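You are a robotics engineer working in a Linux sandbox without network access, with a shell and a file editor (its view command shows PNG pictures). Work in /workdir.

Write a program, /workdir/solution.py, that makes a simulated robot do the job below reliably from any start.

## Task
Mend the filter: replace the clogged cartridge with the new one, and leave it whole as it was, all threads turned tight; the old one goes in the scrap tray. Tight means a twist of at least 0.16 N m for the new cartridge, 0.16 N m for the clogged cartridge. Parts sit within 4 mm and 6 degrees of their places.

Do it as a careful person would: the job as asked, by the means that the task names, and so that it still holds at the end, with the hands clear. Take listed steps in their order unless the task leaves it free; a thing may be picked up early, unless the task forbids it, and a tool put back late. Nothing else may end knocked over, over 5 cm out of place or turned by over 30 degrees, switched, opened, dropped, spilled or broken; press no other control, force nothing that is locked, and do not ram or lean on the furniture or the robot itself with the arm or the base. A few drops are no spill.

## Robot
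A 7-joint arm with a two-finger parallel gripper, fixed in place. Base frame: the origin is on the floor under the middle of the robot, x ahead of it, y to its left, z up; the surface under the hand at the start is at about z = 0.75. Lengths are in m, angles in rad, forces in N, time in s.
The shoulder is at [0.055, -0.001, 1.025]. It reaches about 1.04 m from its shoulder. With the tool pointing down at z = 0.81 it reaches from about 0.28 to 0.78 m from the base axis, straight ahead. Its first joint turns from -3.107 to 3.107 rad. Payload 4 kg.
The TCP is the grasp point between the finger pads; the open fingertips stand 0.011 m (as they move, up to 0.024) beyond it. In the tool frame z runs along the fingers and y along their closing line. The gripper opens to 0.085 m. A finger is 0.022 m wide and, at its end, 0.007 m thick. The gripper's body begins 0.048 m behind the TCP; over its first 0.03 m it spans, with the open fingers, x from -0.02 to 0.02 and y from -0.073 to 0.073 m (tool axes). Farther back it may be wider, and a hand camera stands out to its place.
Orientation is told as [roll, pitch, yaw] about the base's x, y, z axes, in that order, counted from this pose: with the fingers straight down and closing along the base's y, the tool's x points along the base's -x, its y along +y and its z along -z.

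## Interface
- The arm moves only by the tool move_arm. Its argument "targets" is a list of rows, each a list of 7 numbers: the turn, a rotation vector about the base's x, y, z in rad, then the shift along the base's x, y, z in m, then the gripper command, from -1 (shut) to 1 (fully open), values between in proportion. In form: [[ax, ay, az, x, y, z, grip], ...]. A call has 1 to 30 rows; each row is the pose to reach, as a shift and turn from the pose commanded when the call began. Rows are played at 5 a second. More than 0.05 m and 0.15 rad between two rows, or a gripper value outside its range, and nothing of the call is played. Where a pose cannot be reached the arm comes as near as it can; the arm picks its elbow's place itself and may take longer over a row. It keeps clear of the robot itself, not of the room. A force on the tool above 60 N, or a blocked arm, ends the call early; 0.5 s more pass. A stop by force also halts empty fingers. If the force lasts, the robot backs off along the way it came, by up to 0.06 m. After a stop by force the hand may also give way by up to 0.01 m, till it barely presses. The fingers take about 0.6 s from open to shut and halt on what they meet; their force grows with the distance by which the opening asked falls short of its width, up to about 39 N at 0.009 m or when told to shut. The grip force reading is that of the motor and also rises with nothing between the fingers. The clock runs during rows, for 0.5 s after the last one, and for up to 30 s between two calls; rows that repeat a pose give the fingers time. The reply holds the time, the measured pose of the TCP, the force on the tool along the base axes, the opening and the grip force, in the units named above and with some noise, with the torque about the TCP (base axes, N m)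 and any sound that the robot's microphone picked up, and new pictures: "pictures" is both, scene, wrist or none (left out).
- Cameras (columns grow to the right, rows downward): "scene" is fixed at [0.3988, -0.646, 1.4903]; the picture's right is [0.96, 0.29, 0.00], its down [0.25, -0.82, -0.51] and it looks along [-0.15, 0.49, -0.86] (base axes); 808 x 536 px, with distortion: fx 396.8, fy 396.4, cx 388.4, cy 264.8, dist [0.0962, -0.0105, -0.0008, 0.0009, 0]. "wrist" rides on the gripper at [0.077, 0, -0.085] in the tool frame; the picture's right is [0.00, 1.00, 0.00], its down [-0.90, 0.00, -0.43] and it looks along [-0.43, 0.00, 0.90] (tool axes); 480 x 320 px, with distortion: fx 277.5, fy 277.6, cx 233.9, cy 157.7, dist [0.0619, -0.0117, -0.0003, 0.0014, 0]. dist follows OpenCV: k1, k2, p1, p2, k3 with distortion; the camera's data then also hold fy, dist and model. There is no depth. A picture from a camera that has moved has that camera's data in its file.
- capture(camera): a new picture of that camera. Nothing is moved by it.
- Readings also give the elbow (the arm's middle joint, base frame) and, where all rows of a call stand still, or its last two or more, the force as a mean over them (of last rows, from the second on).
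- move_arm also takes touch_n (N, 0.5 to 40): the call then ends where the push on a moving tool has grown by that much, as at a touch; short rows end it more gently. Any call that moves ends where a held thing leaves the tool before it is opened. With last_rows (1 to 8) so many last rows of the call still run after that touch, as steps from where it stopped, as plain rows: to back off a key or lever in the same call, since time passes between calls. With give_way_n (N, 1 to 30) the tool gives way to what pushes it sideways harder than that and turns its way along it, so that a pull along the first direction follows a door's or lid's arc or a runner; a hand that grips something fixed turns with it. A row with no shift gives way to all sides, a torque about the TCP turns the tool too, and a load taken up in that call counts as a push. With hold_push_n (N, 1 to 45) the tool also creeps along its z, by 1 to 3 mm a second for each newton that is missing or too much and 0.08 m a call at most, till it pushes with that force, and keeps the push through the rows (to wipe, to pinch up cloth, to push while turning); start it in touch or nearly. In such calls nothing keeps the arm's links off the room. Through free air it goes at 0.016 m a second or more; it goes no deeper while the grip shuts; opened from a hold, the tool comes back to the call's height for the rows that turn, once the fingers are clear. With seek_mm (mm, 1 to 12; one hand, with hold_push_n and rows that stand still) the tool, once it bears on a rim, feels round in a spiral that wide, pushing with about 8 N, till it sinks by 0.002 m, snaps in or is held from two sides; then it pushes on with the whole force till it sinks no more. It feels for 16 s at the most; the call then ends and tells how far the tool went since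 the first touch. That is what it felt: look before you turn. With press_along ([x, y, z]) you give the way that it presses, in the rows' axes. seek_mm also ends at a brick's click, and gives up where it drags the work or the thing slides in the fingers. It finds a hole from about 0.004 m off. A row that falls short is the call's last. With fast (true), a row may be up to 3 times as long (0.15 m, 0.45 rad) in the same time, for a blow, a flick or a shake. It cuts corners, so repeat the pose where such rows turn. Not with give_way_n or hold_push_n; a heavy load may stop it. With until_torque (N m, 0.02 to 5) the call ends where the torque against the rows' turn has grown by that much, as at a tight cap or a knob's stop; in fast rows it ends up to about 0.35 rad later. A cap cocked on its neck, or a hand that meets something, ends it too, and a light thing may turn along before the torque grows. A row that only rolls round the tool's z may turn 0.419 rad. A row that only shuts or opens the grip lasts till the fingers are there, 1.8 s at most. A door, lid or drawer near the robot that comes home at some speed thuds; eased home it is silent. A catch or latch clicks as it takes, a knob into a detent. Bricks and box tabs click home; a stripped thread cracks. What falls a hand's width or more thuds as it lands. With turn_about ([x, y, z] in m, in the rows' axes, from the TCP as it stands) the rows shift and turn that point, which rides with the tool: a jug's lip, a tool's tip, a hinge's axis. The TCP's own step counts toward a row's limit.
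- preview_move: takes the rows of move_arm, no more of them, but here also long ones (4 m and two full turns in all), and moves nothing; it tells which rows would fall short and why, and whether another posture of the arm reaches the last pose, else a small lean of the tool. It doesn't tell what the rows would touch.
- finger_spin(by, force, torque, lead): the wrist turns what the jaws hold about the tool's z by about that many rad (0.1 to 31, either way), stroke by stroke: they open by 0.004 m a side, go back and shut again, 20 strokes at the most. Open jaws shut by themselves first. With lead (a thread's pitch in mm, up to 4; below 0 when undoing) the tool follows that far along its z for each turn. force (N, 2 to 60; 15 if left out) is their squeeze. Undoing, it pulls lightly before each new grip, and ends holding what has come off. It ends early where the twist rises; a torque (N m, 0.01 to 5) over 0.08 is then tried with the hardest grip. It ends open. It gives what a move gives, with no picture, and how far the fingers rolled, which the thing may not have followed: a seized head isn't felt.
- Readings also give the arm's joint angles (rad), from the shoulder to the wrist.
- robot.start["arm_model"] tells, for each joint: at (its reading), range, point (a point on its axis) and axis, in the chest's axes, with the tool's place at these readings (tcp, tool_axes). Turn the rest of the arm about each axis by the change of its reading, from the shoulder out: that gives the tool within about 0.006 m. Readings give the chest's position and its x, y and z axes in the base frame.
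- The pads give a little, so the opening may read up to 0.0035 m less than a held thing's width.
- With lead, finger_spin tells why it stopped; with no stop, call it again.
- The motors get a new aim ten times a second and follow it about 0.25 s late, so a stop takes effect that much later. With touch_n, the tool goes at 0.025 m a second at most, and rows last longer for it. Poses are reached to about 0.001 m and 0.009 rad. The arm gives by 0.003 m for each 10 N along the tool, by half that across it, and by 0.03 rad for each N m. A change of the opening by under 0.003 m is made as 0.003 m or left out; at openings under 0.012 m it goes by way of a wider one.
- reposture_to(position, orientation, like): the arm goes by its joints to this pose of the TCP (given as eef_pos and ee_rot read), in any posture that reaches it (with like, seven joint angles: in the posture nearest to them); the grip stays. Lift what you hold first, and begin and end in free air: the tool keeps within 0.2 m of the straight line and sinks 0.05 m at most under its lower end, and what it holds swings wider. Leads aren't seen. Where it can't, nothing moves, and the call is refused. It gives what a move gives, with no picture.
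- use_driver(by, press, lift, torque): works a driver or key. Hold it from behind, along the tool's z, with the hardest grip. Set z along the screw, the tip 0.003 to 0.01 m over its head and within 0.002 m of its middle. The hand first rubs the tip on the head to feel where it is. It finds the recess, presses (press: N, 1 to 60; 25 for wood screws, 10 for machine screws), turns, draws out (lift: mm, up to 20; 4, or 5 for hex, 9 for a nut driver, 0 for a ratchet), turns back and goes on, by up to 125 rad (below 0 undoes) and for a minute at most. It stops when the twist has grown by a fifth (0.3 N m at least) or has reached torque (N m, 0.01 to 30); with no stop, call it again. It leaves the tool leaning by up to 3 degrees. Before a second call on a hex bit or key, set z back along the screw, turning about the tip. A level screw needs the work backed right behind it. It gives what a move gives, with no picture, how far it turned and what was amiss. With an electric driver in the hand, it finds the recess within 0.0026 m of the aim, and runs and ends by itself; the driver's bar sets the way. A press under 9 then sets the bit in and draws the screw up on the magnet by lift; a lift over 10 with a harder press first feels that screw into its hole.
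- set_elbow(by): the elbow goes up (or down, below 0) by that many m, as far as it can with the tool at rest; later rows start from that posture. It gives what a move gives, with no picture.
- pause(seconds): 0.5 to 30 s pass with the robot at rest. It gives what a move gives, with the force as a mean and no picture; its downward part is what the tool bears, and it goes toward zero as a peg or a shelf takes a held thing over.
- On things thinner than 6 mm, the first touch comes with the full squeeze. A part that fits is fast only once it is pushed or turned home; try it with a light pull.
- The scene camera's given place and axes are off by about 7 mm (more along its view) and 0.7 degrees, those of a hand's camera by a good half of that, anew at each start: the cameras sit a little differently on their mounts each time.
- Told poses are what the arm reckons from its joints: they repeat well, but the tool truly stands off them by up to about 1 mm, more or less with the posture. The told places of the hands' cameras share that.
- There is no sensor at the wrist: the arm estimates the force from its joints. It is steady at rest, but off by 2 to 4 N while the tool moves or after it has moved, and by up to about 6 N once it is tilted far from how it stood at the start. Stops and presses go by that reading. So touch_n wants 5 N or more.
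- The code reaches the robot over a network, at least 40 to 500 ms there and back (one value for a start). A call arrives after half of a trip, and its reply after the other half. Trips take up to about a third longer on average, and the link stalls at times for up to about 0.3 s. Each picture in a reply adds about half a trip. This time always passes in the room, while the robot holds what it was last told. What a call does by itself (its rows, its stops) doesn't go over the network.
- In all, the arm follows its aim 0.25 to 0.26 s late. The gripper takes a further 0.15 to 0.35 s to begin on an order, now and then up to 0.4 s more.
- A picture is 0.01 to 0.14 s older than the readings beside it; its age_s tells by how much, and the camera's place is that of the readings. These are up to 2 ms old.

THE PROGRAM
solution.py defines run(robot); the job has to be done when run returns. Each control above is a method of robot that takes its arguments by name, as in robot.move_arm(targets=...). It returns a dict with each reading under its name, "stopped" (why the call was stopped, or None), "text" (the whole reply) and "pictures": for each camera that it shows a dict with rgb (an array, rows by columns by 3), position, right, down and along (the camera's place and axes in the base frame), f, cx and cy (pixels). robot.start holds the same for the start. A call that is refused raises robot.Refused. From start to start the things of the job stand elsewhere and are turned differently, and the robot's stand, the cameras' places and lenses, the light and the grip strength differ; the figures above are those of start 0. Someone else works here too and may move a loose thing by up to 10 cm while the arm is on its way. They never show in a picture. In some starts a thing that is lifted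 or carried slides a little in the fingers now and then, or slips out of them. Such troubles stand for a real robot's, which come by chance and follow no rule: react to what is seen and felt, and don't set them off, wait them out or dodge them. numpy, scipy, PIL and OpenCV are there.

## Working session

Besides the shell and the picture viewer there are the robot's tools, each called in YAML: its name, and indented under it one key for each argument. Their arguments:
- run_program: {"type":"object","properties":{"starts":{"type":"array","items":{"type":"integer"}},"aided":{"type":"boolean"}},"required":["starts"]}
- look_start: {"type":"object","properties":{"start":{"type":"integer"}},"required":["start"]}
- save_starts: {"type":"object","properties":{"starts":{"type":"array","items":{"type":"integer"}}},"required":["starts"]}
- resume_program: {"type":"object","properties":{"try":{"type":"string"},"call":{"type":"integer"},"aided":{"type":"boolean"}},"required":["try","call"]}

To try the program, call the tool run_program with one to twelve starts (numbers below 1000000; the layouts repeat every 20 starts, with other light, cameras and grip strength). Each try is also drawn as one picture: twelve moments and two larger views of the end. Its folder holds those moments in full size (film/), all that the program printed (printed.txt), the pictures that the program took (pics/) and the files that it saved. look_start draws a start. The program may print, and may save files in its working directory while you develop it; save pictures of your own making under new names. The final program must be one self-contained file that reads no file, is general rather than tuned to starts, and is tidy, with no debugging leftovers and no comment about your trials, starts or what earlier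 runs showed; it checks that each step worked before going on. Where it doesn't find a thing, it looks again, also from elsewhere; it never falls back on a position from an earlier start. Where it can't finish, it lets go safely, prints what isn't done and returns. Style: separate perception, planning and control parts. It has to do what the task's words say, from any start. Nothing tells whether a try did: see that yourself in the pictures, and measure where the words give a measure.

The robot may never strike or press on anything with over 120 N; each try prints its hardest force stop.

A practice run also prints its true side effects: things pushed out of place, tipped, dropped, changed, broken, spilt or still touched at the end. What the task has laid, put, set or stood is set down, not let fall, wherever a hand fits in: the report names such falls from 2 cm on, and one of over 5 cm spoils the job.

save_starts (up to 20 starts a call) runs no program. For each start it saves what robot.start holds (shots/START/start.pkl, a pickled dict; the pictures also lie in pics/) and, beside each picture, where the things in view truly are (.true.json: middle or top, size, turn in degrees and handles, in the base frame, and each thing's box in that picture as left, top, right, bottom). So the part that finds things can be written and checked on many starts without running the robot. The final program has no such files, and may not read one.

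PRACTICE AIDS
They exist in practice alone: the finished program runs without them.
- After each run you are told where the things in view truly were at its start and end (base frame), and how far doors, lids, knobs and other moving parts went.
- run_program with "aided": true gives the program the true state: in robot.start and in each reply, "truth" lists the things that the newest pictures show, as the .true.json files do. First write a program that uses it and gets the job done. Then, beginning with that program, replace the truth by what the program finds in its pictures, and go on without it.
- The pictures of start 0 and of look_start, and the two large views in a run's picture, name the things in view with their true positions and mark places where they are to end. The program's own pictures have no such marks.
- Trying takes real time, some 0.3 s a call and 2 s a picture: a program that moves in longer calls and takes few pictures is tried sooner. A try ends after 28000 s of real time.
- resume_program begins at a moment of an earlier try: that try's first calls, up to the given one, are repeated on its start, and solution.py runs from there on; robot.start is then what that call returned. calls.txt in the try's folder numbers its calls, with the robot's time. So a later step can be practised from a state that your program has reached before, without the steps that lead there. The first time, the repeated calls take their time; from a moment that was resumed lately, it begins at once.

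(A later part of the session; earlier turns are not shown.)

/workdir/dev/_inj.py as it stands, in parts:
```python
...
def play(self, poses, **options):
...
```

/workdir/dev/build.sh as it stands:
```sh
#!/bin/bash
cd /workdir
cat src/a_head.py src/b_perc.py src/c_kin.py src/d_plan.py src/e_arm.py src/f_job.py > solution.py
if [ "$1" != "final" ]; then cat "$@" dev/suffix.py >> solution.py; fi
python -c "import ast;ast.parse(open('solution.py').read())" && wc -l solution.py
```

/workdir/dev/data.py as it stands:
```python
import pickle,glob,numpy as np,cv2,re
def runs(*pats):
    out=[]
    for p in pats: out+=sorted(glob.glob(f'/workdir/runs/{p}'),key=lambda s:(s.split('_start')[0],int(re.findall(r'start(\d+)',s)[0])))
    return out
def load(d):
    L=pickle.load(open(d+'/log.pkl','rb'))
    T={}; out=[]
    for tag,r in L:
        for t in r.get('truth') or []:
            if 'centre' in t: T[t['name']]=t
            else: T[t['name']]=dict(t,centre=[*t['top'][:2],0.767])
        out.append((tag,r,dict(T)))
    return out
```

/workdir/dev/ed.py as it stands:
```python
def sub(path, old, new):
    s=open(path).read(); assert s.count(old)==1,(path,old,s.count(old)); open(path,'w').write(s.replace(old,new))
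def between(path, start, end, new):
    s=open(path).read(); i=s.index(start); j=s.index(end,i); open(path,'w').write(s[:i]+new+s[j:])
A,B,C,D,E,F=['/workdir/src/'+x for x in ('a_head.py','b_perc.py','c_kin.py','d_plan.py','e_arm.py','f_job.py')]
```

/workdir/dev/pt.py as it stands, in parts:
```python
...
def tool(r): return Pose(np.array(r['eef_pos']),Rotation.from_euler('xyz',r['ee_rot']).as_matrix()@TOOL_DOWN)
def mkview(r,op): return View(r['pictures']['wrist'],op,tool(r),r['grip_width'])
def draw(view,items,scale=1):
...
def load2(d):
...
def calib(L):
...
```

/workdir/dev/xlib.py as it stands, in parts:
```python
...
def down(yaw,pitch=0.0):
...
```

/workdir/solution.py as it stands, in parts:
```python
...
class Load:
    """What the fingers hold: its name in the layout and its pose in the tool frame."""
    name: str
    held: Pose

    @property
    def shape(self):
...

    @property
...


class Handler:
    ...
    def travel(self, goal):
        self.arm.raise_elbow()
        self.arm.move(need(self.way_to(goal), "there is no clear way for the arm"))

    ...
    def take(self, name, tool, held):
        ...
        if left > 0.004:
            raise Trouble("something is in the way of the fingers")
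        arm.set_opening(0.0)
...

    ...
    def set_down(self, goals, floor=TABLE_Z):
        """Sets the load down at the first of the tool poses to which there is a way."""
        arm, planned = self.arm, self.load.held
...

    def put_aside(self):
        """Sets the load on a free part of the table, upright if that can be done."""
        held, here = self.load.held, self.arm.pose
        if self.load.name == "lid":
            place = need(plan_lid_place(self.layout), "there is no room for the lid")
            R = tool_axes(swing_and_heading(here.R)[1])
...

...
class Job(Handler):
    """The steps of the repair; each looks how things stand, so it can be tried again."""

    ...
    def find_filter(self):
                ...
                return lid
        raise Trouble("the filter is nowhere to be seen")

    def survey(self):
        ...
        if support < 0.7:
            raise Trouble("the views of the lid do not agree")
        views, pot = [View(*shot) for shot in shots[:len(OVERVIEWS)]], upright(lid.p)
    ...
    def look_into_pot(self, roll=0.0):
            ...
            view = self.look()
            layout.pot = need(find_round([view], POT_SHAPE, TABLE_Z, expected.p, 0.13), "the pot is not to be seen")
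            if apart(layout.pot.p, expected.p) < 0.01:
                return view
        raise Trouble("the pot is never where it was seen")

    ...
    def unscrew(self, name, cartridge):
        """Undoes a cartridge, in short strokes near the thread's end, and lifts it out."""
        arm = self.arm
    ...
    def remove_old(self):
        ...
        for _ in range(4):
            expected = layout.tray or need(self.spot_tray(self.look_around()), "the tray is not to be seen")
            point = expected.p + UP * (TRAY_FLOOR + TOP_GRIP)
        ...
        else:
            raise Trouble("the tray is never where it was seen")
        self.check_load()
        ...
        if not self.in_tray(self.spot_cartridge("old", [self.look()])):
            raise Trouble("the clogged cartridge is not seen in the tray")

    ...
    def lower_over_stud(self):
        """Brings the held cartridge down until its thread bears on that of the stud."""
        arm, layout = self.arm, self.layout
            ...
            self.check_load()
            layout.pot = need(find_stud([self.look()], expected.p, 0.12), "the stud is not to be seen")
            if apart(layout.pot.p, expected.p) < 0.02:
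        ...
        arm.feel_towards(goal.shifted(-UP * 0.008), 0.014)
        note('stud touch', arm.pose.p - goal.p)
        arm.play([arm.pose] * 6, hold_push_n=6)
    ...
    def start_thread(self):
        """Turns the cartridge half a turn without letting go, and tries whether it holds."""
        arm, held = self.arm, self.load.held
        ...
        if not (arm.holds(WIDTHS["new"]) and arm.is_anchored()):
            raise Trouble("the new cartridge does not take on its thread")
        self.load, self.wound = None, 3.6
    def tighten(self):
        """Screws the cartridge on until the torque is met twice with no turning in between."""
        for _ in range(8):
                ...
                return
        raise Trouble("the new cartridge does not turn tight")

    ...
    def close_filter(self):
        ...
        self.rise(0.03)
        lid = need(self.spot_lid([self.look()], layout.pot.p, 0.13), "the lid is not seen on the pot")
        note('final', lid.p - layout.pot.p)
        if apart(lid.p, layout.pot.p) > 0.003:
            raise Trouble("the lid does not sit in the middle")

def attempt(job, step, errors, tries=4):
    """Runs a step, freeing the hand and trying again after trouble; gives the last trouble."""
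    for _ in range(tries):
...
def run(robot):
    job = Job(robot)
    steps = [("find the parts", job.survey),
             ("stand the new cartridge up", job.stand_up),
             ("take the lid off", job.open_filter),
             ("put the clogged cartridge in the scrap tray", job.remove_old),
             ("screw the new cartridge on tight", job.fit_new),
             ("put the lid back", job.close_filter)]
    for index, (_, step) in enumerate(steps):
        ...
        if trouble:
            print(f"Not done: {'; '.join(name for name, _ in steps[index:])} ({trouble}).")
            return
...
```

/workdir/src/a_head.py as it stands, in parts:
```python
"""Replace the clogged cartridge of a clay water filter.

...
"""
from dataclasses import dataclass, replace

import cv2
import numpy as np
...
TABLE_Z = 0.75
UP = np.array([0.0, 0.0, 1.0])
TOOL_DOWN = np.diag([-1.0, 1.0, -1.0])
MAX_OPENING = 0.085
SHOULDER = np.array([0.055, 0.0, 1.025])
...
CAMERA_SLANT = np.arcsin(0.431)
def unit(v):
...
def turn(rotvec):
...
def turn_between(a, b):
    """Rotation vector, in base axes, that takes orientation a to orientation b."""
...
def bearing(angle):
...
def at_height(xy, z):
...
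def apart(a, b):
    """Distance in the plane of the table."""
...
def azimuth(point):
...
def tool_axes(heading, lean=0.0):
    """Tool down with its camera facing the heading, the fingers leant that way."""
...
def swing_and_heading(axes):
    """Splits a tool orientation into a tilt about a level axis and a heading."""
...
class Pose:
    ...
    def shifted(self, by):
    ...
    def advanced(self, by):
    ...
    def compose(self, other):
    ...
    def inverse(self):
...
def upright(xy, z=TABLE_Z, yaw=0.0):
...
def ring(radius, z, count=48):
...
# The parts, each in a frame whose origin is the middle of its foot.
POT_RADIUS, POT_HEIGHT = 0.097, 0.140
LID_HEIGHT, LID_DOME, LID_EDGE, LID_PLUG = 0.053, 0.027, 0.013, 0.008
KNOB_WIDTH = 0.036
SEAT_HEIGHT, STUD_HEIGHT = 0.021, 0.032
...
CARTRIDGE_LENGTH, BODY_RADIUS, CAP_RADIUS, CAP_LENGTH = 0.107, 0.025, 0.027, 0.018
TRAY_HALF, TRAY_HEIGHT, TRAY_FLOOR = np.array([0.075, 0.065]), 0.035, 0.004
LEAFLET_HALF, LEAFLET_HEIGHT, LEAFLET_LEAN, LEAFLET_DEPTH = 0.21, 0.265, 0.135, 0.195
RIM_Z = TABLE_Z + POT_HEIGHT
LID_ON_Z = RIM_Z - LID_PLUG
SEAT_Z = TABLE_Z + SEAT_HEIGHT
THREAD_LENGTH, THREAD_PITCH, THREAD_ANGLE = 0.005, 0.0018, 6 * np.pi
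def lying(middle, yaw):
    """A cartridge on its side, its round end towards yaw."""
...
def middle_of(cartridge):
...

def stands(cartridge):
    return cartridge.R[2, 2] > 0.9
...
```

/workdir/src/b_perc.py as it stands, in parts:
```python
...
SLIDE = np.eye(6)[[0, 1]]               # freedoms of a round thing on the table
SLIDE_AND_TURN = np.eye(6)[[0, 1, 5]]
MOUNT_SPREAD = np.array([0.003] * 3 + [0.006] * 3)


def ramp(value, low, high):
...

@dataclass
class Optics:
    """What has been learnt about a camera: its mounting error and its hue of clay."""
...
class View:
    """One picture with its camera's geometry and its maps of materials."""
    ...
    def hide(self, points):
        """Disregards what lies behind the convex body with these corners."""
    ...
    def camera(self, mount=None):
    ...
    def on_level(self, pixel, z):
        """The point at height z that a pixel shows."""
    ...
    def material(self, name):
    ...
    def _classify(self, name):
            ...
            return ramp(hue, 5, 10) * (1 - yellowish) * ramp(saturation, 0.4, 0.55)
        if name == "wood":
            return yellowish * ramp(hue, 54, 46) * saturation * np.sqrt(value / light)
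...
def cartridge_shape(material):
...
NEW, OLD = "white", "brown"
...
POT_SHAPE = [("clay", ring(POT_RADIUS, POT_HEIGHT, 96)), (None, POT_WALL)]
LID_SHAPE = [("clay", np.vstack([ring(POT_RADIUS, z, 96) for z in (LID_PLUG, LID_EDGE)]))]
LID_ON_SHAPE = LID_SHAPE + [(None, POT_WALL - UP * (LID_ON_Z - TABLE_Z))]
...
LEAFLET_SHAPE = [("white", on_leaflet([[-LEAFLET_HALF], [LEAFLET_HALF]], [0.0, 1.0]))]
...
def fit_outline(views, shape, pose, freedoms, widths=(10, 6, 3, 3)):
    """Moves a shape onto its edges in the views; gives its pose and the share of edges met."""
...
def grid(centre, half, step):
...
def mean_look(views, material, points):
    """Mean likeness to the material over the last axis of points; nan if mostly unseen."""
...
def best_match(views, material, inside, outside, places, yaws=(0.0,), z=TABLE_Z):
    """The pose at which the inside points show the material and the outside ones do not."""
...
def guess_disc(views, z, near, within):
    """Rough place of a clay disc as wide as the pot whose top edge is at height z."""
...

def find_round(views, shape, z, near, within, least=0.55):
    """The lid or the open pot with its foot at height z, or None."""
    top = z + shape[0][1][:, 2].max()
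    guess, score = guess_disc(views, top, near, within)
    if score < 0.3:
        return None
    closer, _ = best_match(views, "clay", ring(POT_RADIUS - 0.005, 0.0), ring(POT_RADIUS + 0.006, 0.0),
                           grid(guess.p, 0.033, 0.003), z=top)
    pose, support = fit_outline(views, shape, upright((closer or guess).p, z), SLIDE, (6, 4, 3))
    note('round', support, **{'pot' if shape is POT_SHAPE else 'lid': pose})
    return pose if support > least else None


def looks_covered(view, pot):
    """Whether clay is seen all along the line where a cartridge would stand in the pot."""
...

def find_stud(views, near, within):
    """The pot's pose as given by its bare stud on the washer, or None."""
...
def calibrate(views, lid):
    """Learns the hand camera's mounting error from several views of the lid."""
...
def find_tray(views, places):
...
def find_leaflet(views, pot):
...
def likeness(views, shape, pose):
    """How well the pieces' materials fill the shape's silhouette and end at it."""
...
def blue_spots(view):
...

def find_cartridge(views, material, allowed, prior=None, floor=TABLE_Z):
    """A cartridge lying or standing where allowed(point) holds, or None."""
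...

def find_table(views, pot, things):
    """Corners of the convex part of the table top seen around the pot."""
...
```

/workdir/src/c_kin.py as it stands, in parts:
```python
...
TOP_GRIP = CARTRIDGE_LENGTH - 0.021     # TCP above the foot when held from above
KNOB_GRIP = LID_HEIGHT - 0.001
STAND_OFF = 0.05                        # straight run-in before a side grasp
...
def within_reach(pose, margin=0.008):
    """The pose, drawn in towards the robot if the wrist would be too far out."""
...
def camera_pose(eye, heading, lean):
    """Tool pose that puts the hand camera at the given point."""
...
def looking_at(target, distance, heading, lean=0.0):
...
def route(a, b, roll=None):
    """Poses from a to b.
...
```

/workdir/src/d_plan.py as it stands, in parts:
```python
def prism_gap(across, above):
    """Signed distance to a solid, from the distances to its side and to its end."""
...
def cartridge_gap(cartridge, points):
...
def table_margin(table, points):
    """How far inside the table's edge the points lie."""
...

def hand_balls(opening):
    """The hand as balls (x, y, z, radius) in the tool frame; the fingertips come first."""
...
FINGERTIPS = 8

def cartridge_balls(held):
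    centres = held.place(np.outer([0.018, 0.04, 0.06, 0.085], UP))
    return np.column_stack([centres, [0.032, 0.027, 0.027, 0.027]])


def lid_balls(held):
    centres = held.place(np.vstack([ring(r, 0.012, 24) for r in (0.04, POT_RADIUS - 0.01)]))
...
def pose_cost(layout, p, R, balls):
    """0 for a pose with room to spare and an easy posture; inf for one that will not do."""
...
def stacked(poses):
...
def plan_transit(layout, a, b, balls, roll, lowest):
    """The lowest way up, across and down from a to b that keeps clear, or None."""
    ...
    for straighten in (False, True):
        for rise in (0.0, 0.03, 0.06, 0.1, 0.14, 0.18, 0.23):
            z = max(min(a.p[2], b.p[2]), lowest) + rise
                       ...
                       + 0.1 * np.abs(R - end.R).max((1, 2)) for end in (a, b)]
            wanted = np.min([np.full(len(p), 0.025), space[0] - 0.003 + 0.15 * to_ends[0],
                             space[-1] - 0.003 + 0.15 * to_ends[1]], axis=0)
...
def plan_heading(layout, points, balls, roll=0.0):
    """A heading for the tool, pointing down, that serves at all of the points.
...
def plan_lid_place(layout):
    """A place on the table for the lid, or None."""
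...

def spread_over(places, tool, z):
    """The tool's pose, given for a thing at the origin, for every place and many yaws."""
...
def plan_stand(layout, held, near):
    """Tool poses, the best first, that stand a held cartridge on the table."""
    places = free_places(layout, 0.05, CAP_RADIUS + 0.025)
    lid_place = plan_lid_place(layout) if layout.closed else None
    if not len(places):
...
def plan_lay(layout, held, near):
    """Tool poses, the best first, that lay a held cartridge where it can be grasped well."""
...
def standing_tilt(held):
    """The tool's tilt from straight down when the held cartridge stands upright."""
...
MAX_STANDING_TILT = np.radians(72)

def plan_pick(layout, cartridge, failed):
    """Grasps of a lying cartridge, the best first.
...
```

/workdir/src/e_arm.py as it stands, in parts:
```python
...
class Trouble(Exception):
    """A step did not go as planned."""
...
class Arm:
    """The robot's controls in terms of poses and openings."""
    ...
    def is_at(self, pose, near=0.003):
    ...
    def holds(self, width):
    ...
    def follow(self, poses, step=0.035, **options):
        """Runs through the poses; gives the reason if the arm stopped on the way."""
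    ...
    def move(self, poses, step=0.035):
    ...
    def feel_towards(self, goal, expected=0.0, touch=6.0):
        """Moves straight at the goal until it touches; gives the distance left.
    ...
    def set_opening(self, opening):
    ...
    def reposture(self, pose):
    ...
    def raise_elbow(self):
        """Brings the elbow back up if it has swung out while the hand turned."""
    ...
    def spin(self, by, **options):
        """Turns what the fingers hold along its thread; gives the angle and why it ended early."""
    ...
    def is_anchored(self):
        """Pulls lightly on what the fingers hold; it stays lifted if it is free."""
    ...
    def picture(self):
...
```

View /workdir/dev/a.png

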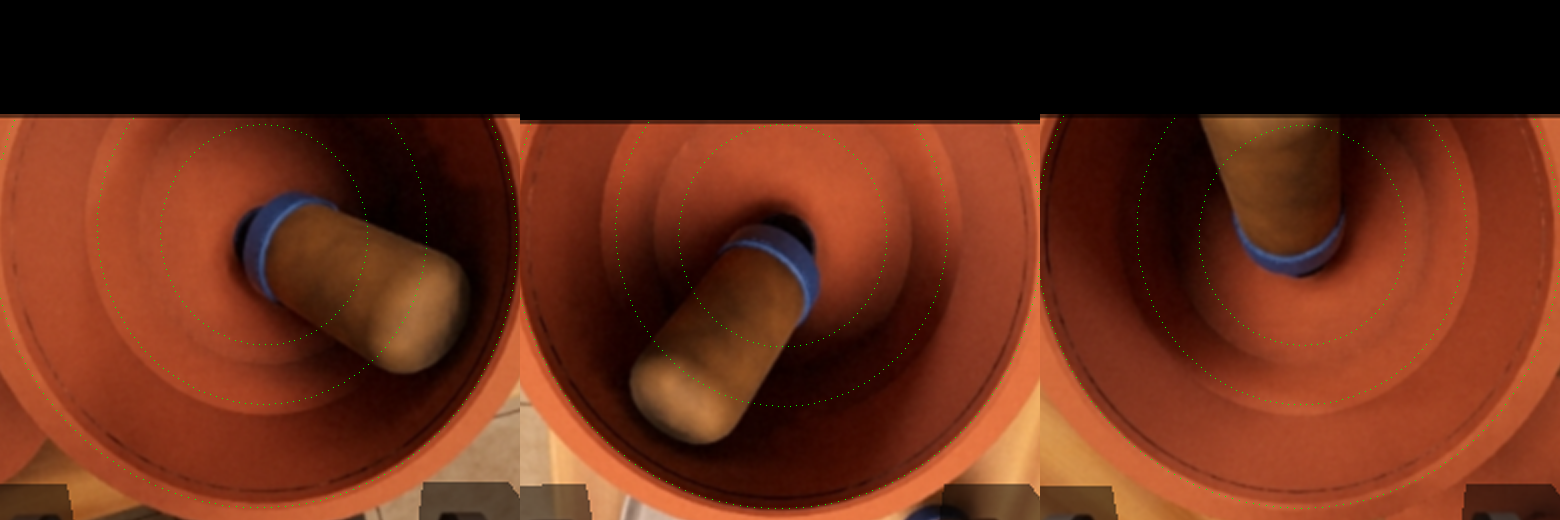

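```bash
cd /workdir && cp -r src src_v1 && python - <<'EOF'
import sys; sys.path.insert(0,'dev')
from ed import *
# ---------------- geometry
sub(A,"POT_RADIUS, POT_HEIGHT = 0.097, 0.140\n","POT_RADIUS, POT_HEIGHT = 0.097, 0.140\nBOWL_HEIGHTS, BOWL_RADII = (0.016, 0.06), (0.066, 0.084)\n")
s=open(A).read(); i=s.index("def stands(cartridge)")
s=s[:i]+'''def tilt_of(part):
    return np.arccos(np.clip(part.R[2, 2], -1, 1))


def stands(part):
    return tilt_of(part) < 0.1


def righted(part):
    """The part swung upright about its foot by the shortest way."""
    return Pose(part.p, turn(-swing_and_heading(part.R @ TOOL_DOWN)[0]) @ part.R)


def settled(part, floor):
    """How a part comes to rest when it is let go in this pose just over a floor."""
    if tilt_of(part) < 0.45:
        return upright(part.p, floor)
    yaw = np.arctan2(part.R[1, 2], part.R[0, 2])
    return lying(middle_of(part), yaw).shifted(UP * (floor - TABLE_Z))

'''
open(A,'w').write(s)

# ---------------- perception
sub(B,"SLIDE_AND_TURN = np.eye(6)[[0, 1, 5]]\n","SLIDE_AND_TURN = np.eye(6)[[0, 1, 5]]\nSHIFT, FREE = np.eye(6)[:3], np.eye(6)\n")
sub(B,'''        if name == "wood":''','''        if name == "smooth clay":
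            shade = np.log(value + 0.1)
            slope = np.hypot(*np.gradient(cv2.GaussianBlur(shade, (0, 0), 1.0)))
            return self.material("clay") * ramp(slope, 0.025, 0.008)
        if name == "wood":''')
between(B,"def find_round(","def looks_covered(",'''def find_round(views, shape, z, near, within, least=0.55):
    """The lid or the open pot with its foot at height z, or None."""
    top = z + shape[0][1][:, 2].max()
    guess, score = guess_disc(views, top, near, within)
    if score < 0.3:
        return None
    closer, _ = best_match(views, "clay", ring(POT_RADIUS - 0.005, 0.0),
                           ring(POT_RADIUS + 0.006, 0.0), grid(guess.p, 0.033, 0.003), z=top)
    pose, support = fit_outline(views, shape, upright((closer or guess).p, z), SLIDE, (6, 4, 3))
    note('round', support, **{'pot' if shape is POT_SHAPE else 'lid': pose})
    return pose if support > least else None


''')
between(B,"def find_stud(","def find_stud(",'''def guess_lid(views, pot):
    """Rough poses of the lid: flat on the table, flat on the pot, and leaning on the pot."""
    inside = np.vstack([ring(r, LID_EDGE, 16) for r in (0.06, 0.075, 0.088)])
    edge = ring(POT_RADIUS, LID_EDGE)
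    guesses = []
    for z, within in ((TABLE_Z, 0.5), (RIM_Z - LID_PLUG / 2, POT_RADIUS)):
        places = grid(pot.p, within, 0.005)
        places = places[mean_look(views, "clay", at_height(places, z)[:, None] + inside[::6]) > 0.6]
        guesses.append(best_match(views, "smooth clay", inside, edge, places, z=z)[0])
    leaning = []
    for tilt in np.radians(np.arange(48, 76, 4)):
        R = turn([0.0, tilt, 0.0])
        low = np.array([POT_RADIUS + POT_HEIGHT / np.tan(tilt), 0.0, 0.0])
        lid = Pose(low - POT_RADIUS * R[:, 0], R)
        spun, score = best_match(views, "smooth clay", lid.place(inside), lid.place(edge),
                                 pot.p[None], np.radians(np.arange(0, 360, 3)))
        leaning.append((score, spun and spun.compose(lid)))
    guesses.append(max(leaning, key=lambda guess: guess[0])[1])
    return [guess for guess in guesses if guess]


def find_lid(views, pot, prior=None):
    """The lid, however it lies, or None; with a prior it is sought near that alone."""
    fits, widths = [], (10, 6, 4, 3, 3)
    for guess in [prior] if prior else guess_lid(views, pot):
        options = [(FREE, 0.0), (SHIFT, 0.08), (SLIDE, 0.12)]
        for freedoms, bonus in options if stands(guess) else options[:1]:
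            pose, support = fit_outline(views, LID_SHAPE, guess, freedoms, widths)
            face = mean_look(views, "smooth clay", pose.place(ring(0.07, LID_EDGE + 0.005)))
            rim = apart(pose.p, pot.p) < 0.015 and not looks_covered(views[0], pot)
            if face > 0.5 and not rim:
                fits.append((support + bonus, pose))
    score, pose = max(fits, key=lambda fit: fit[0], default=(0.0, None))
    note('lid', *[f[0] for f in fits], lid=pose)
    return pose if score > 0.6 else None


''')
between(B,"def find_cartridge(","def find_table(",'''def guess_cartridge(view, shape, spot, tilt, floor):
    """The likeliest cartridge of this tilt on the floor whose cap shows at the spot."""
    leant = turn([0.0, tilt, 0.0])
    foot_z = floor - min((corners @ leant.T)[:, 2].min() for _, corners in shape)
    towards = view.camera().p - view.on_level(spot, floor + 0.02)
    guesses = []
    for yaw in np.radians(np.arange(0, 360, 15)) if tilt else [0.0]:
        R = turn(UP * yaw) @ leant
        axis = R[:, 2]
        seen = axis * CAP_LENGTH / 2 + 0.018 * unit(towards - (towards @ axis) * axis)
        pose = Pose(view.on_level(spot, foot_z + seen[2]) - seen, R)
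        guesses.append((likeness([view], shape, pose), pose))
    return max(guesses, key=lambda guess: guess[0])


def find_cartridge(views, material, allowed, prior=None, floor=TABLE_Z):
    """A cartridge where allowed(point) holds, or None.

    It is first sought standing or lying flat, and only then leaning on something.
    """
    shape = cartridge_shape(material)
    spots = [(view, spot) for view in views for spot in blue_spots(view)
             if allowed(view.on_level(spot, floor + 0.035))]

    def fit(guess, freedoms, penalty):
        size = np.mean([v.focal[0] / np.linalg.norm(v.camera().p - guess.p) for v in views])
        widths = (int(0.016 * size) + 2, int(0.009 * size) + 2, 5, 3, 3)
        pose, support = fit_outline(views, shape, guess, freedoms, widths)
        good = allowed(middle_of(pose)) and support > 0.5
        return (support + likeness(views, shape, pose) - penalty if good else 0.0), pose

    def guesses(tilts, count):
        found = [guess_cartridge(view, shape, spot, tilt, floor)
                 for view, spot in spots for tilt in np.radians(tilts)]
        return [pose for _, pose in sorted(found, key=lambda guess: -guess[0])[:count]]

    priors = [prior] if prior else []
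    fits = [fit(guess, SLIDE if stands(guess) else SLIDE_AND_TURN, 0.0)
            for guess in [settled(pose, floor) for pose in priors] + guesses((0, 92), 5)]
    if max((score for score, _ in fits), default=0.0) < 1.3:
        others = priors + [pose for _, pose in fits[:3]] + guesses((20, 40, 60, 75, 110), 6)
        fits += [fit(guess, FREE, 0.15) for guess in others]
    score, pose = max(fits, key=lambda fit: fit[0], default=(0.0, None))
    note('cartridge', score, len(fits), **{'cart' if material == NEW else 'old': pose})
    return pose if score > 0.9 else None


def find_held(view, shape, held):
    """The pose in the tool frame of a thing in the fingers, or None.

    It may have slid or swung between the pads; one held crosswise may also sit askew.
    """
    expected, closing = view.tool.compose(held), view.tool.R[:, 1]
    askew = unit(np.cross(closing, expected.R[:, 2]))
    freedoms = np.vstack([SHIFT, [0, 0, 0, *closing], [0, 0, 0, *askew]])
    near, far = (8, 4, 3), (24, 14, 8, 4, 3)
    fits = []
    for count, widths, bonus in ((3, near, 0.12), (3, far, 0.1), (4, far, 0.05), (5, far, 0.0)):
        pose, support = fit_outline([view], shape, expected, freedoms[:count], widths)
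        fits.append((support + bonus, pose))
    score, pose = max(fits, key=lambda fit: fit[0])
    note('held', *[f[0] for f in fits], pose.p - expected.p, **{'lid' if shape is LID_SHAPE else 'cart' if shape[-1][0] == NEW else 'old': pose})
    return view.tool.inverse().compose(pose) if score > 0.6 else None


''')

# ---------------- planning
between(D,"@dataclass\nclass Layout","def hand_balls(",'''def pot_gap(pot, points):
    off, high = apart(points, pot.p), points[..., 2] - TABLE_Z
    hollow = np.minimum(np.interp(high, BOWL_HEIGHTS, BOWL_RADII) - off, high - BOWL_HEIGHTS[0])
    return np.maximum(prism_gap(off - POT_RADIUS, high - POT_HEIGHT), hollow)


def lid_gap(lid, points):
    local = lid.inverse().place(points)
    off, high = np.hypot(local[..., 0], local[..., 1]), local[..., 2]
    dome = np.interp(off, (0.0, POT_RADIUS), (LID_DOME + 0.003, LID_EDGE + 0.003))
    return np.minimum(prism_gap(off - POT_RADIUS, np.maximum(high - dome, -high)),
                      prism_gap(off - KNOB_WIDTH / 2, np.maximum(high - LID_HEIGHT, -high)))


def tray_gap(tray, points):
    local = tray.inverse().place(points)
    off = prism_gap(*np.moveaxis(np.abs(local[..., :2]) - TRAY_HALF, -1, 0))
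    hollow = np.minimum(-off - 0.005, local[..., 2] - TRAY_FLOOR)
    return np.maximum(prism_gap(off, local[..., 2] - TRAY_HEIGHT), hollow)


def leaflet_gap(leaflet, points):
    x, y, high = np.moveaxis(leaflet.inverse().place(points), -1, 0)
    face = (high * LEAFLET_LEAN - y * LEAFLET_HEIGHT) / np.hypot(LEAFLET_LEAN, LEAFLET_HEIGHT)
    return prism_gap(np.abs(x) - LEAFLET_HALF,
                     np.max([face, -y, y - LEAFLET_DEPTH, high - LEAFLET_HEIGHT], 0))


@dataclass
class Layout:
    """Where things are; None for what is in the hand, on the stud or not known."""
    table: np.ndarray = None
    pot: Pose = None
    lid: Pose = None
    tray: Pose = None
    leaflet: Pose = None
    new: Pose = None
    old: Pose = None

    @property
    def lid_is_aside(self):
        return self.lid is not None and stands(self.lid) and self.lid.p[2] < TABLE_Z + 0.01

    def in_pot(self, point):
        return apart(point, self.pot.p) < BOWL_RADII[1]

    def in_tray(self, point):
        return np.all(np.abs(self.tray.inverse().place(point)[:2]) < TRAY_HALF - 0.02)

    def gap(self, points):
        """Distance from the points to the nearest thing on the table."""
        things = ((self.pot, pot_gap), (self.lid, lid_gap), (self.tray, tray_gap),
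                  (self.leaflet, leaflet_gap), (self.new, cartridge_gap), (self.old, cartridge_gap))
        return np.min([gap(thing, points) for thing, gap in things if thing], axis=0)

    def floor_gap(self, places):
        return np.min([self.gap(at_height(places, TABLE_Z + z)) for z in (0.002, 0.026)], axis=0)


''')
between(D,"def cartridge_balls(","def lid_balls(",'''def cartridge_balls(held):
    centres = np.vstack([ring(0.018, 0.009, 8), np.outer([0.035, 0.06, 0.083], UP)])
    return np.column_stack([held.place(centres), [0.011] * 8 + [0.026] * 3])


''')
sub(D,"for rise in (0.0, 0.03, 0.06, 0.1, 0.14, 0.18, 0.23):","for rise in np.append(np.arange(0.0, 0.17, 0.015), (0.19, 0.23)):")
sub(D,"np.full(len(p), 0.025)","np.full(len(p), 0.02)")
between(D,"@dataclass\nclass Grasp","def spread_over(",'''def plan_upright(layout, tool, held, foot):
    """The tool pose, as little turned as may be, that has the held part upright on a point."""
    R = righted(tool.compose(held)).R
    yaws = np.radians(np.arange(-180, 180, 15))
    poses = [Pose(foot, turn(UP * yaw) @ R).compose(held.inverse()) for yaw in yaws]
    cost = np.minimum(pose_cost(layout, *stacked(poses), hand_balls(0.072)), 100.0)
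    return poses[np.argmin(cost + 2 * np.abs(yaws))]


@dataclass
class Grasp:
    tool: Pose
    opening: float
    held: Pose                          # the part in the tool frame
    cost: float = 0.0


def top_grasp(part, grip, heading):
    tool = Pose(part.advanced(grip).p, tool_axes(heading))
    return Grasp(tool, MAX_OPENING, tool.inverse().compose(part))


def knob_grasps(lid):
    """Grasps of the knob of a tilted lid."""
    grasps = []
    for heading, pitch in product(np.radians(np.arange(0, 360, 15)), np.radians([-25, -12, 0, 12, 25])):
        in_lid = Pose(UP * (KNOB_GRIP + 0.005 * abs(pitch)), tool_axes(heading, pitch))
        grasps.append(Grasp(lid.compose(in_lid), 0.07, in_lid.inverse(), 2 * abs(pitch)))
    return grasps


def side_grasps(cartridge, pitches, rolls=(0.0,), skews=(0.0,), stations=(0.05, 0.062, 0.075)):
    """Grasps across a cartridge that lies or leans.

    The fingers are pitched towards its cap, rolled about its axis, and skewed about the
    vertical; on shutting they turn it by the skew.
    """
    yaw = np.arctan2(-cartridge.R[1, 2], -cartridge.R[0, 2])
    closed, grasps = hand_balls(0.06), []
    for pitch, roll, skew, flip in product(pitches, rolls, skews, (0.0, np.pi)):
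        turned = turn(UP * skew) @ cartridge.R
        axis = turned[:, 2]
        R = turn(axis * roll) @ tool_axes(yaw + skew, pitch) @ turn(UP * flip)
        outward = turn(axis * roll) @ unit(UP - axis[2] * axis)
        tight = abs(roll) > 0.2 or axis[2] > 0.3
        opening = min(0.052 / np.cos(skew) + 0.04 * abs(np.tan(skew)) + (0.012 if tight else 0.02),
                      MAX_OPENING)
        tips = np.vstack([hand_balls(w)[:FINGERTIPS, :3] for w in (opening, 2 * BODY_RADIUS)]) @ R.T
        for station in stations:
            point = cartridge.advanced(station).p
            back = max((TABLE_Z + 0.003 - point[2] - tips[:, 2].min()) / outward[2], 0.002)
            bite = -(tips[FINGERTIPS:] @ outward).min() - back
            tool = Pose(point + back * outward, R)
            held = tool.inverse().compose(Pose(point - station * axis, turned))
            cost = (3 * ramp(bite, 0.016, 0.005) ** 2 + abs(roll) + 5 * abs(skew)
                    + 8 * abs(station - 0.066))
            if bite > 0.005 and (cartridge_gap(held, closed[:, :3]) - closed[:, 3]).min() > 0.002:
                grasps.append(Grasp(tool, opening, held, float(cost)))
    return grasps


def rate_grasps(layout, grasps, lift=0.0):
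    """The grasps that can be made and lifted, with the cost of their poses added."""
    rated = []
    for opening in {grasp.opening for grasp in grasps}:
        group = [grasp for grasp in grasps if grasp.opening == opening]
        p, R = stacked([grasp.tool for grasp in group])
        costs = np.max([pose_cost(layout, p + shift, R, hand_balls(opening))
                        for shift in (0.0, -STAND_OFF * R[..., 2], lift * UP)], axis=0)
        rated += [replace(g, cost=g.cost + c) for g, c in zip(group, costs) if np.isfinite(c)]
    return rated


''')
sub(D,"plan_lid_place(layout) if layout.closed else None","None if layout.lid_is_aside else plan_lid_place(layout)")
s=open(D).read(); i=s.index("def plan_pick(")
s=s[:i]+'''def plan_cartridge_grasp(layout, cartridge, failed):
    """The best grasp of a cartridge, or None.

    Those that let it be stood up are preferred, those like the failed tool poses avoided.
    """
    if stands(cartridge):
        point = cartridge.advanced(TOP_GRIP).p
        return top_grasp(cartridge, TOP_GRIP,
                         plan_heading(layout, [point], hand_balls(MAX_OPENING), roll=0.9))
    lies = abs(cartridge.R[2, 2]) < 0.3
    grasps = side_grasps(cartridge, np.radians(np.arange(-50, 56, 7.5)),
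                         np.radians([-28, -22, -15, -8, 0, 8, 15, 22, 28]),
                         np.radians([-26, -14, 0, 14, 26] if lies else [0]),
                         (0.05, 0.062, 0.075) if lies else (0.035, 0.05, 0.062, 0.075, 0.085))
    grasps = rate_grasps(layout, grasps, POT_HEIGHT * layout.in_pot(middle_of(cartridge)))
    for grasp in grasps:
        tilt = standing_tilt(grasp.held)
        grasp.cost += (2.5 + 0.5 * abs(tilt - np.pi / 2) if tilt > MAX_STANDING_TILT
                       else 1.5 * ramp(tilt, np.radians(48), MAX_STANDING_TILT) ** 2)
        grasp.cost += 3 * sum(np.linalg.norm(turn_between(tool.R, grasp.tool.R)) < 0.25
                              and apart(tool.p, grasp.tool.p) < 0.03 for tool in failed)
    return min(grasps, key=lambda grasp: grasp.cost, default=None)


def plan_lid_grasp(layout, lid, heading):
    """The best grasp of the lid, or None; if it lies flat, that with the given heading."""
    if stands(lid):
        return top_grasp(lid, KNOB_GRIP, heading)
    return min(rate_grasps(layout, knob_grasps(lid), 0.05), key=lambda g: g.cost, default=None)

'''
open(D,'w').write(s)
sub(A,"from dataclasses import dataclass, replace\n","from dataclasses import dataclass, replace\nfrom itertools import product\n")
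EOF
cat > src/f_job.py <<'EOF'

OVERVIEWS = ((0.0, 0.40, 0.05), (0.38, 0.52, -0.05), (0.0, 0.55, -0.3), (-0.45, 0.55, -0.15))
LABELS = {"lid": "the lid", "new": "the new cartridge", "old": "the clogged cartridge"}
WIDTHS = {"lid": KNOB_WIDTH, "new": 2 * BODY_RADIUS, "old": 2 * BODY_RADIUS}
MATERIALS = {"new": NEW, "old": OLD}
TIGHTENING = 0.22                       # N m, with a margin over the 0.16 asked for
OVER_RIM = RIM_Z + 0.022                # a load's lowest point when it passes over the pot


def overview(direction, aside=0.0, radius=0.40, lean=0.05):
    eye = at_height(SHOULDER + radius * bearing(direction + aside), 1.33)
    return within_reach(camera_pose(eye, direction + aside + np.pi, lean - CAMERA_SLANT))


def need(found, complaint):
    if found is None:
        raise Trouble(complaint)
    return found


@dataclass
class Load:
    """What the fingers hold: its name in the layout and its pose in the tool frame."""
    name: str
    held: Pose

    @property
    def shape(self):
        if self.name == "lid":
            return LID_SHAPE
        cap, body = cartridge_shape(MATERIALS[self.name])
        return [body] if standing_tilt(self.held) < 0.4 else [cap, body]

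    @property
    def balls(self):
        return lid_balls(self.held) if self.name == "lid" else cartridge_balls(self.held)

    def lowest(self, tool):
        pieces = [(None, ring(0.08, 0.0))] if self.name == "lid" else cartridge_shape(NEW)
        return min(tool.compose(self.held).place(corners)[:, 2].min() for _, corners in pieces)


class Scout:
    """Moves the hand about the table and keeps track of where things are."""

    def __init__(self, robot):
        self.arm, self.scene = Arm(robot), robot.start["pictures"]["scene"]
        self.optics, self.layout = Optics(np.zeros(6)), Layout()
        self.load = None

    def way_to(self, goal):
        arm = self.arm
        balls = np.vstack([hand_balls(arm.width)] + ([self.load.balls] if self.load else []))
        lowest = TABLE_Z if self.load else TABLE_Z + CARTRIDGE_LENGTH + 0.04
        return plan_transit(self.layout, arm.pose, goal, balls, arm.roll, lowest)

    def travel(self, *goals):
        """Goes to the first of the goals to which there is a way, and gives its number."""
        self.arm.raise_elbow()
        for index, goal in enumerate(goals):
            way = self.way_to(goal)
            if way:
                self.arm.move(way, 0.02 if self.load else 0.035)
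                return index
        raise Trouble("there is no clear way for the arm")

    def hover(self, point, heading):
        self.travel(within_reach(Pose(point, tool_axes(heading))))

    def rise(self, by):
        if by > 0.002:
            self.arm.move([within_reach(self.arm.pose.shifted(UP * by), 0.0)], 0.015)

    def look(self):
        return View(self.arm.picture(), self.optics, self.arm.pose, self.arm.width)

    def look_around(self):
        views = []
        for stance in OVERVIEWS:
            self.travel(overview(azimuth(self.layout.pot.p), *stance))
            views.append(self.look())
        return views

    def find_filter(self):
        arm = self.arm
        guess, _ = guess_disc([View(self.scene, Optics(np.zeros(6)))], LID_ON_Z + LID_EDGE,
                              arm.pose.p, 0.7)
        sweep = azimuth(arm.pose.p) + np.array([0.0, 0.7, -0.7, 1.4, -1.4])
        for direction in ([azimuth(guess.p)] if guess else []) + list(sweep):
            arm.reposture(overview(direction))
            arm.move([overview(direction)])
            lid = find_round([self.look()], LID_ON_SHAPE, LID_ON_Z,
                             SHOULDER + 0.53 * bearing(direction), 0.4, least=0.4)
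            if lid:
                return lid
        raise Trouble("the filter is nowhere to be seen")

    def survey(self):
        """Calibrates the hand camera on the lid and maps the table."""
        arm, lid = self.arm, self.find_filter()
        direction = azimuth(lid.p)
        poses = [overview(direction, *stance) for stance in OVERVIEWS]
        poses += [within_reach(looking_at(lid.p + UP * LID_DOME, 0.21, direction + np.pi + side))
                  for side in (1.6, -1.6)]
        shots = []
        for pose in poses:
            arm.move(route(arm.pose, pose, arm.roll))
            shots.append((arm.picture(), self.optics, arm.pose, arm.width))
        lid, support = calibrate([View(*shot) for shot in shots], lid)
        note('calib', support, self.optics.mount, lid=lid)
        if support < 0.7:
            raise Trouble("the views of the lid do not agree")
        views, pot = [View(*shot) for shot in shots[:len(OVERVIEWS)]], upright(lid.p)
        leaflet = find_leaflet(views, pot)
        things = [np.vstack([lid.place(LID_SHAPE[0][1]), pot.place(ring(0.08, 0.0))])]
        things += [leaflet.place(LEAFLET_SHAPE[0][1])] if leaflet else []
        self.layout = Layout(find_table(views, pot, things), pot, lid, leaflet=leaflet)
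        self.spot_tray(views)
        self.spot("new", views)

    def spot_tray(self, views):
        layout = replace(self.layout, tray=None, new=None, old=None)
        places = grid(layout.pot.p, 0.5, 0.012)
        places = places[(table_margin(layout.table, places) > 0.02)
                        & (layout.floor_gap(places) > 0.04)]
        tray = find_tray(views, places)
        self.layout.tray = tray or self.layout.tray
        return tray

    def spot(self, name, views):
        """Notes where the views show the lid or a cartridge; None if they do not."""
        layout, prior = self.layout, getattr(self.layout, name)
        other = layout.old if name == "new" else layout.new

        def allowed(point):
            return (table_margin(layout.table, point) > -0.05
                    and (layout.lid_is_aside or not layout.in_pot(point))
                    and (other is None or cartridge_gap(other, point) > 0.012))

        found = (find_lid(views, layout.pot, prior) if name == "lid"
                 else find_cartridge(views, MATERIALS[name], allowed, prior))
        setattr(layout, name, found)
        return found

    def locate(self, name):
        """Where the lid or a cartridge is; if that is not known, the table is searched."""
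        if getattr(self.layout, name) is None:
            views = self.look_around()
            self.spot_tray(views)
            if not self.spot(name, views) and name != "lid" and self.layout.lid_is_aside:
                self.spot(name, [self.look_into_pot(roll) for roll in (-1.5, 1.5)])
        return need(getattr(self.layout, name), f"{LABELS[name]} is not to be seen")

    def look_into_pot(self, roll=0.0):
        """Measures anew where the open pot stands, and gives the view into it."""
        layout = self.layout
        for _ in range(3):
            expected = layout.pot
            self.hover(at_height(expected.p, RIM_Z + 0.115), azimuth(expected.p) + np.pi + roll)
            view = self.look()
            layout.pot = need(find_round([view], POT_SHAPE, TABLE_Z, expected.p, 0.13),
                              "the pot is not to be seen")
            if apart(layout.pot.p, expected.p) < 0.01:
                return view
        raise Trouble("the pot is never where it was seen")

    def on_stud(self, name, view):
        """The cartridge if the view shows it upright on the stud, else None."""
        pot = self.layout.pot
        found = find_cartridge([view], MATERIALS[name], lambda point: apart(point, pot.p) < 0.006,
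                               upright(pot.p, SEAT_Z), SEAT_Z)
        return found if found and stands(found) else None


class Handler(Scout):
    """Takes things and sets them down."""

    def __init__(self, robot):
        super().__init__(robot)
        self.failed_grasps = []
        self.lid_heading = 0.0

    def check_load(self):
        """Looks how the load sits in the fingers, and gives the view past it."""
        if not self.arm.holds(WIDTHS[self.load.name]):
            raise Trouble(f"{LABELS[self.load.name]} has left the fingers")
        view = self.look()
        self.load.held = find_held(view, self.load.shape, self.load.held) or self.load.held
        view.hide(self.arm.pose.compose(self.load.held).place(
            np.vstack([ring(CAP_RADIUS + 0.004, z) for z in (-0.005, CARTRIDGE_LENGTH)])))
        return view

    def take(self, name, grasp):
        arm = self.arm
        self.failed_grasps.append(grasp.tool)
        arm.move([grasp.tool.advanced(-0.04)], 0.015)
        left = arm.feel_towards(grasp.tool, touch=8.0)
        note('take', left)
        if left > 0.005:
            raise Trouble("something is in the way of the fingers")
        arm.set_opening(0.0)
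        if not arm.holds(WIDTHS[name]):
            raise Trouble(f"the fingers did not close on {LABELS[name]}")
        self.failed_grasps.pop()
        self.load = Load(name, grasp.held)
        setattr(self.layout, name, None)

    def lift(self):
        """Lifts the load off what it rests on, and right out of the pot if it is in there."""
        arm, load, layout = self.arm, self.load, self.layout
        if load.name == "lid" or not layout.in_pot(arm.pose.p):
            self.rise(0.025 if load.name == "lid" else 0.015)
        elif arm.is_anchored():
            self.load = None
            raise Trouble(f"{LABELS[load.name]} is stuck in the pot")
        else:
            inward = at_height(layout.pot.p - middle_of(arm.pose.compose(load.held)), 0.0)
            arm.move([arm.pose.shifted(0.3 * inward + 0.015 * UP)], 0.01)
            self.rise(OVER_RIM - load.lowest(arm.pose))

    def pick_up(self, name):
        """Takes the lid or a cartridge from wherever it is, after a close look at it."""
        for looks in range(1, 6):
            planned, around = self.locate(name), replace(self.layout, **{name: None})
            grasp = need(plan_lid_grasp(around, planned, self.lid_heading) if name == "lid"
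                         else plan_cartridge_grasp(around, planned, self.failed_grasps),
                         f"there is no way to grasp {LABELS[name]}")
            note('grasp', grasp.cost, np.degrees(standing_tilt(grasp.held)), grasp.opening)
            self.arm.set_opening(grasp.opening)
            self.travel(within_reach(grasp.tool.advanced(-0.09 if name == "lid" else -0.075), 0.0))
            seen = self.spot(name, [self.look()])
            if not seen:
                continue
            aligned = Pose(seen.p, turn(np.cross(planned.R[:, 2], seen.R[:, 2])) @ planned.R)
            tool = aligned.compose(planned.inverse()).compose(grasp.tool)
            if max(np.linalg.norm(tool.p - grasp.tool.p),
                   np.linalg.norm(seen.R[:, 2] - planned.R[:, 2]) / 12) < 0.004 + 0.002 * looks:
                self.take(name, replace(grasp, tool=tool))
                self.lift()
                return
        raise Trouble(f"{LABELS[name]} is never where it was seen")

    def lower_onto(self, z, tolerance):
        """Lowers the load until it bears, which has to be about at height z, and lets go."""
        arm, load, beyond = self.arm, self.load, 0.02
        goal = arm.pose.shifted(-UP * (load.lowest(arm.pose) - z + beyond))
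        left = arm.feel_towards(goal, beyond)
        note('down', left - beyond)
        if left < 0.002 or not arm.holds(WIDTHS[load.name]):
            raise Trouble(f"{LABELS[load.name]} found nothing to bear on")
        if left > beyond + tolerance:
            raise Trouble(f"something lies where {LABELS[load.name]} was to go")
        setattr(self.layout, load.name, settled(arm.pose.compose(load.held), z))
        self.load = None
        arm.set_opening(0.072)
        arm.move([within_reach(arm.pose.advanced(-0.06), 0.0)], 0.015)

    def set_down(self, goals, z=TABLE_Z, tolerance=0.018):
        """Sets the load down at the first of the tool poses to which there is a way."""
        goals, planned = [goal.shifted(UP * 0.03) for goal in goals], self.load.held
        goal = goals[self.travel(*goals)]
        self.check_load()
        corrected = goal.compose(planned).compose(self.load.held.inverse())
        if np.linalg.norm(turn_between(goal.R, corrected.R)) < 0.06:
            corrected = goal.shifted(goal.R @ (planned.p - self.load.held.p))
        self.arm.move([within_reach(corrected, 0.0)], 0.01)
        self.lower_onto(z, tolerance)

    def set_upright(self, foot, tolerance=0.018):
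        goal = plan_upright(self.layout, self.arm.pose, self.load.held, foot)
        self.set_down([goal], foot[2], tolerance)

    def put_aside(self):
        """Sets the load on a free part of the table, upright if that can be done."""
        self.check_load()
        held, here = self.load.held, self.arm.pose.p
        if self.load.name == "lid":
            self.set_upright(need(plan_lid_place(self.layout), "there is no room for the lid").p)
            return
        goals = []
        if standing_tilt(held) < MAX_STANDING_TILT + 0.05:
            goals = plan_stand(self.layout, held, here)
        self.set_down(goals or plan_lay(self.layout, held, here))

    def stand_up(self, name="new"):
        for _ in range(4):
            if stands(self.locate(name)):
                return
            self.pick_up(name)
            self.put_aside()
        raise Trouble(f"{LABELS[name]} could not be stood up")

    def take_upright(self, name):
        for _ in range(3):
            self.stand_up(name)
            self.pick_up(name)
            if standing_tilt(self.load.held) < 0.15:
                return
            self.put_aside()
        raise Trouble(f"{LABELS[name]} does not stay upright")

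    def withdraw(self):
        """Takes the empty hand up and out of the way."""
        arm, self.load = self.arm, None
        if arm.width > 0.02:
            arm.set_opening(min(max(arm.width + 0.015, 0.066), MAX_OPENING))
        arm.follow([within_reach(arm.pose.advanced(-0.05), 0.0)], 0.015)
        self.rise(RIM_Z + 0.08 - arm.pose.p[2])
        arm.set_opening(MAX_OPENING)

    def recover(self):
        """Frees the hand after trouble, letting nothing fall."""
        if self.load and self.arm.holds(WIDTHS[self.load.name]):
            self.lift()
            self.put_aside()
        else:
            self.withdraw()

    def give_up(self):
        """Puts a load that is still in the hand straight down, and withdraws."""
        arm = self.arm
        if self.load and arm.holds(WIDTHS[self.load.name]):
            arm.feel_towards(Pose(at_height(arm.pose.p, TABLE_Z), arm.pose.R))
        self.withdraw()


class Job(Handler):
    """The steps of the repair; each looks how things stand, so it can be tried again."""

    def __init__(self, robot):
        super().__init__(robot)
        self.wound = THREAD_ANGLE       # how far the cartridge on the stud is screwed on

    def open_filter(self):
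        layout = self.layout
        lid = self.locate("lid")
        if not layout.lid_is_aside:
            place = need(plan_lid_place(layout), "there is no room for the lid")
            knobs = [at_height(layout.pot.p, LID_ON_Z), lid.p, place.p] + UP * KNOB_GRIP
            self.lid_heading = plan_heading(replace(layout, lid=None), knobs, hand_balls(MAX_OPENING))
            self.pick_up("lid")
            self.put_aside()

    def unscrew(self, name, cartridge):
        """Undoes a cartridge, in short strokes near the thread's end, and lifts it out."""
        arm = self.arm
        self.take(name, top_grasp(cartridge, TOP_GRIP, swing_and_heading(arm.pose.R)[1]))
        load, self.load = self.load, None
        for _ in range(20):
            if not arm.holds(WIDTHS[name]):
                raise Trouble(f"the fingers have lost {LABELS[name]}")
            if not arm.is_anchored():
                self.load, self.wound = load, 0.0
                self.rise(OVER_RIM + 0.004 - load.lowest(arm.pose))
                return
            self.wound += arm.spin(-float(np.clip(self.wound - 2.5, 1.1, 8.2)))[0]
            arm.set_opening(0.0)
        raise Trouble(f"{LABELS[name]} does not come off")

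    def remove_old(self):
        layout = self.layout
        self.arm.set_opening(MAX_OPENING)
        old = self.on_stud("old", self.look_into_pot())
        if old:
            self.unscrew("old", old)
        elif layout.tray and layout.in_tray(middle_of(self.locate("old"))):
            return
        else:
            self.take_upright("old")
        self.put_in_tray()

    def put_in_tray(self):
        layout = self.layout
        for _ in range(4):
            expected = layout.tray or need(self.spot_tray(self.look_around()),
                                           "the tray is not to be seen")
            point = expected.p + UP * (TRAY_FLOOR + TOP_GRIP)
            self.hover(point + UP * 0.09, plan_heading(layout, [point], hand_balls(0.072)))
            if not self.spot_tray([self.check_load()]):
                layout.tray = None
            elif apart(layout.tray.p, expected.p) < 0.02:
                break
        else:
            raise Trouble("the tray is never where it was seen")
        self.set_upright(layout.tray.p + UP * TRAY_FLOOR)
        self.rise(0.03)
        old = self.spot("old", [self.look()])
        if not (old and layout.in_tray(middle_of(old))):
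            raise Trouble("the clogged cartridge is not seen in the tray")

    def over_stud(self, height):
        """The tool pose that has the held cartridge that far above the thread's start."""
        foot = self.arm.pose.compose(self.load.held)
        R = righted(foot).R if tilt_of(foot) > 0.04 else foot.R
        point = at_height(self.layout.pot.p, SEAT_Z + THREAD_LENGTH + height)
        return Pose(point, R).compose(self.load.held.inverse())

    def lower_over_stud(self):
        """Brings the held cartridge down until its thread bears on that of the stud."""
        arm, layout = self.arm, self.layout
        for _ in range(3):
            expected = layout.pot
            heading = azimuth(expected.p) + np.pi + 1.8
            self.hover(at_height(expected.p, OVER_RIM + TOP_GRIP) + 0.035 * bearing(heading), heading)
            layout.pot = need(find_stud([self.check_load()], expected.p, 0.12),
                              "the stud is not to be seen")
            if apart(layout.pot.p, expected.p) < 0.02:
                break
        arm.move([within_reach(self.over_stud(OVER_RIM - SEAT_Z - THREAD_LENGTH), 0.0),
                  self.over_stud(0.07), self.over_stud(0.025)], 0.015)
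        self.check_load()
        arm.move([self.over_stud(0.02)], 0.005)
        goal = self.over_stud(0.0)
        arm.feel_towards(goal.shifted(-UP * 0.008), 0.014)
        note('stud touch', arm.pose.p - goal.p)
        arm.play([arm.pose] * 6, hold_push_n=6)
        if arm.pose.p[2] - goal.p[2] > 0.003:
            stop = arm.play([arm.pose] * 3, hold_push_n=8, seek_mm=7)
            note('seek', arm.pose.p - goal.p, stop)

    def start_thread(self):
        """Turns the cartridge half a turn without letting go, and tries whether it holds."""
        arm, held = self.arm, self.load.held
        for _ in range(2):
            foot = arm.pose.compose(held)
            arm.follow([Pose(foot.p, turn(-UP * angle) @ foot.R).compose(held.inverse())
                        for angle in np.arange(1, 7) * 0.3], hold_push_n=6)
        if not (arm.holds(WIDTHS["new"]) and arm.is_anchored()):
            raise Trouble("the new cartridge does not take on its thread")
        self.load, self.wound = None, 3.6
        straight = Pose(at_height(self.layout.pot.p, SEAT_Z + THREAD_LENGTH + TOP_GRIP),
                        tool_axes(swing_and_heading(arm.pose.R)[1]))
        if not arm.is_at(straight, 0.004):
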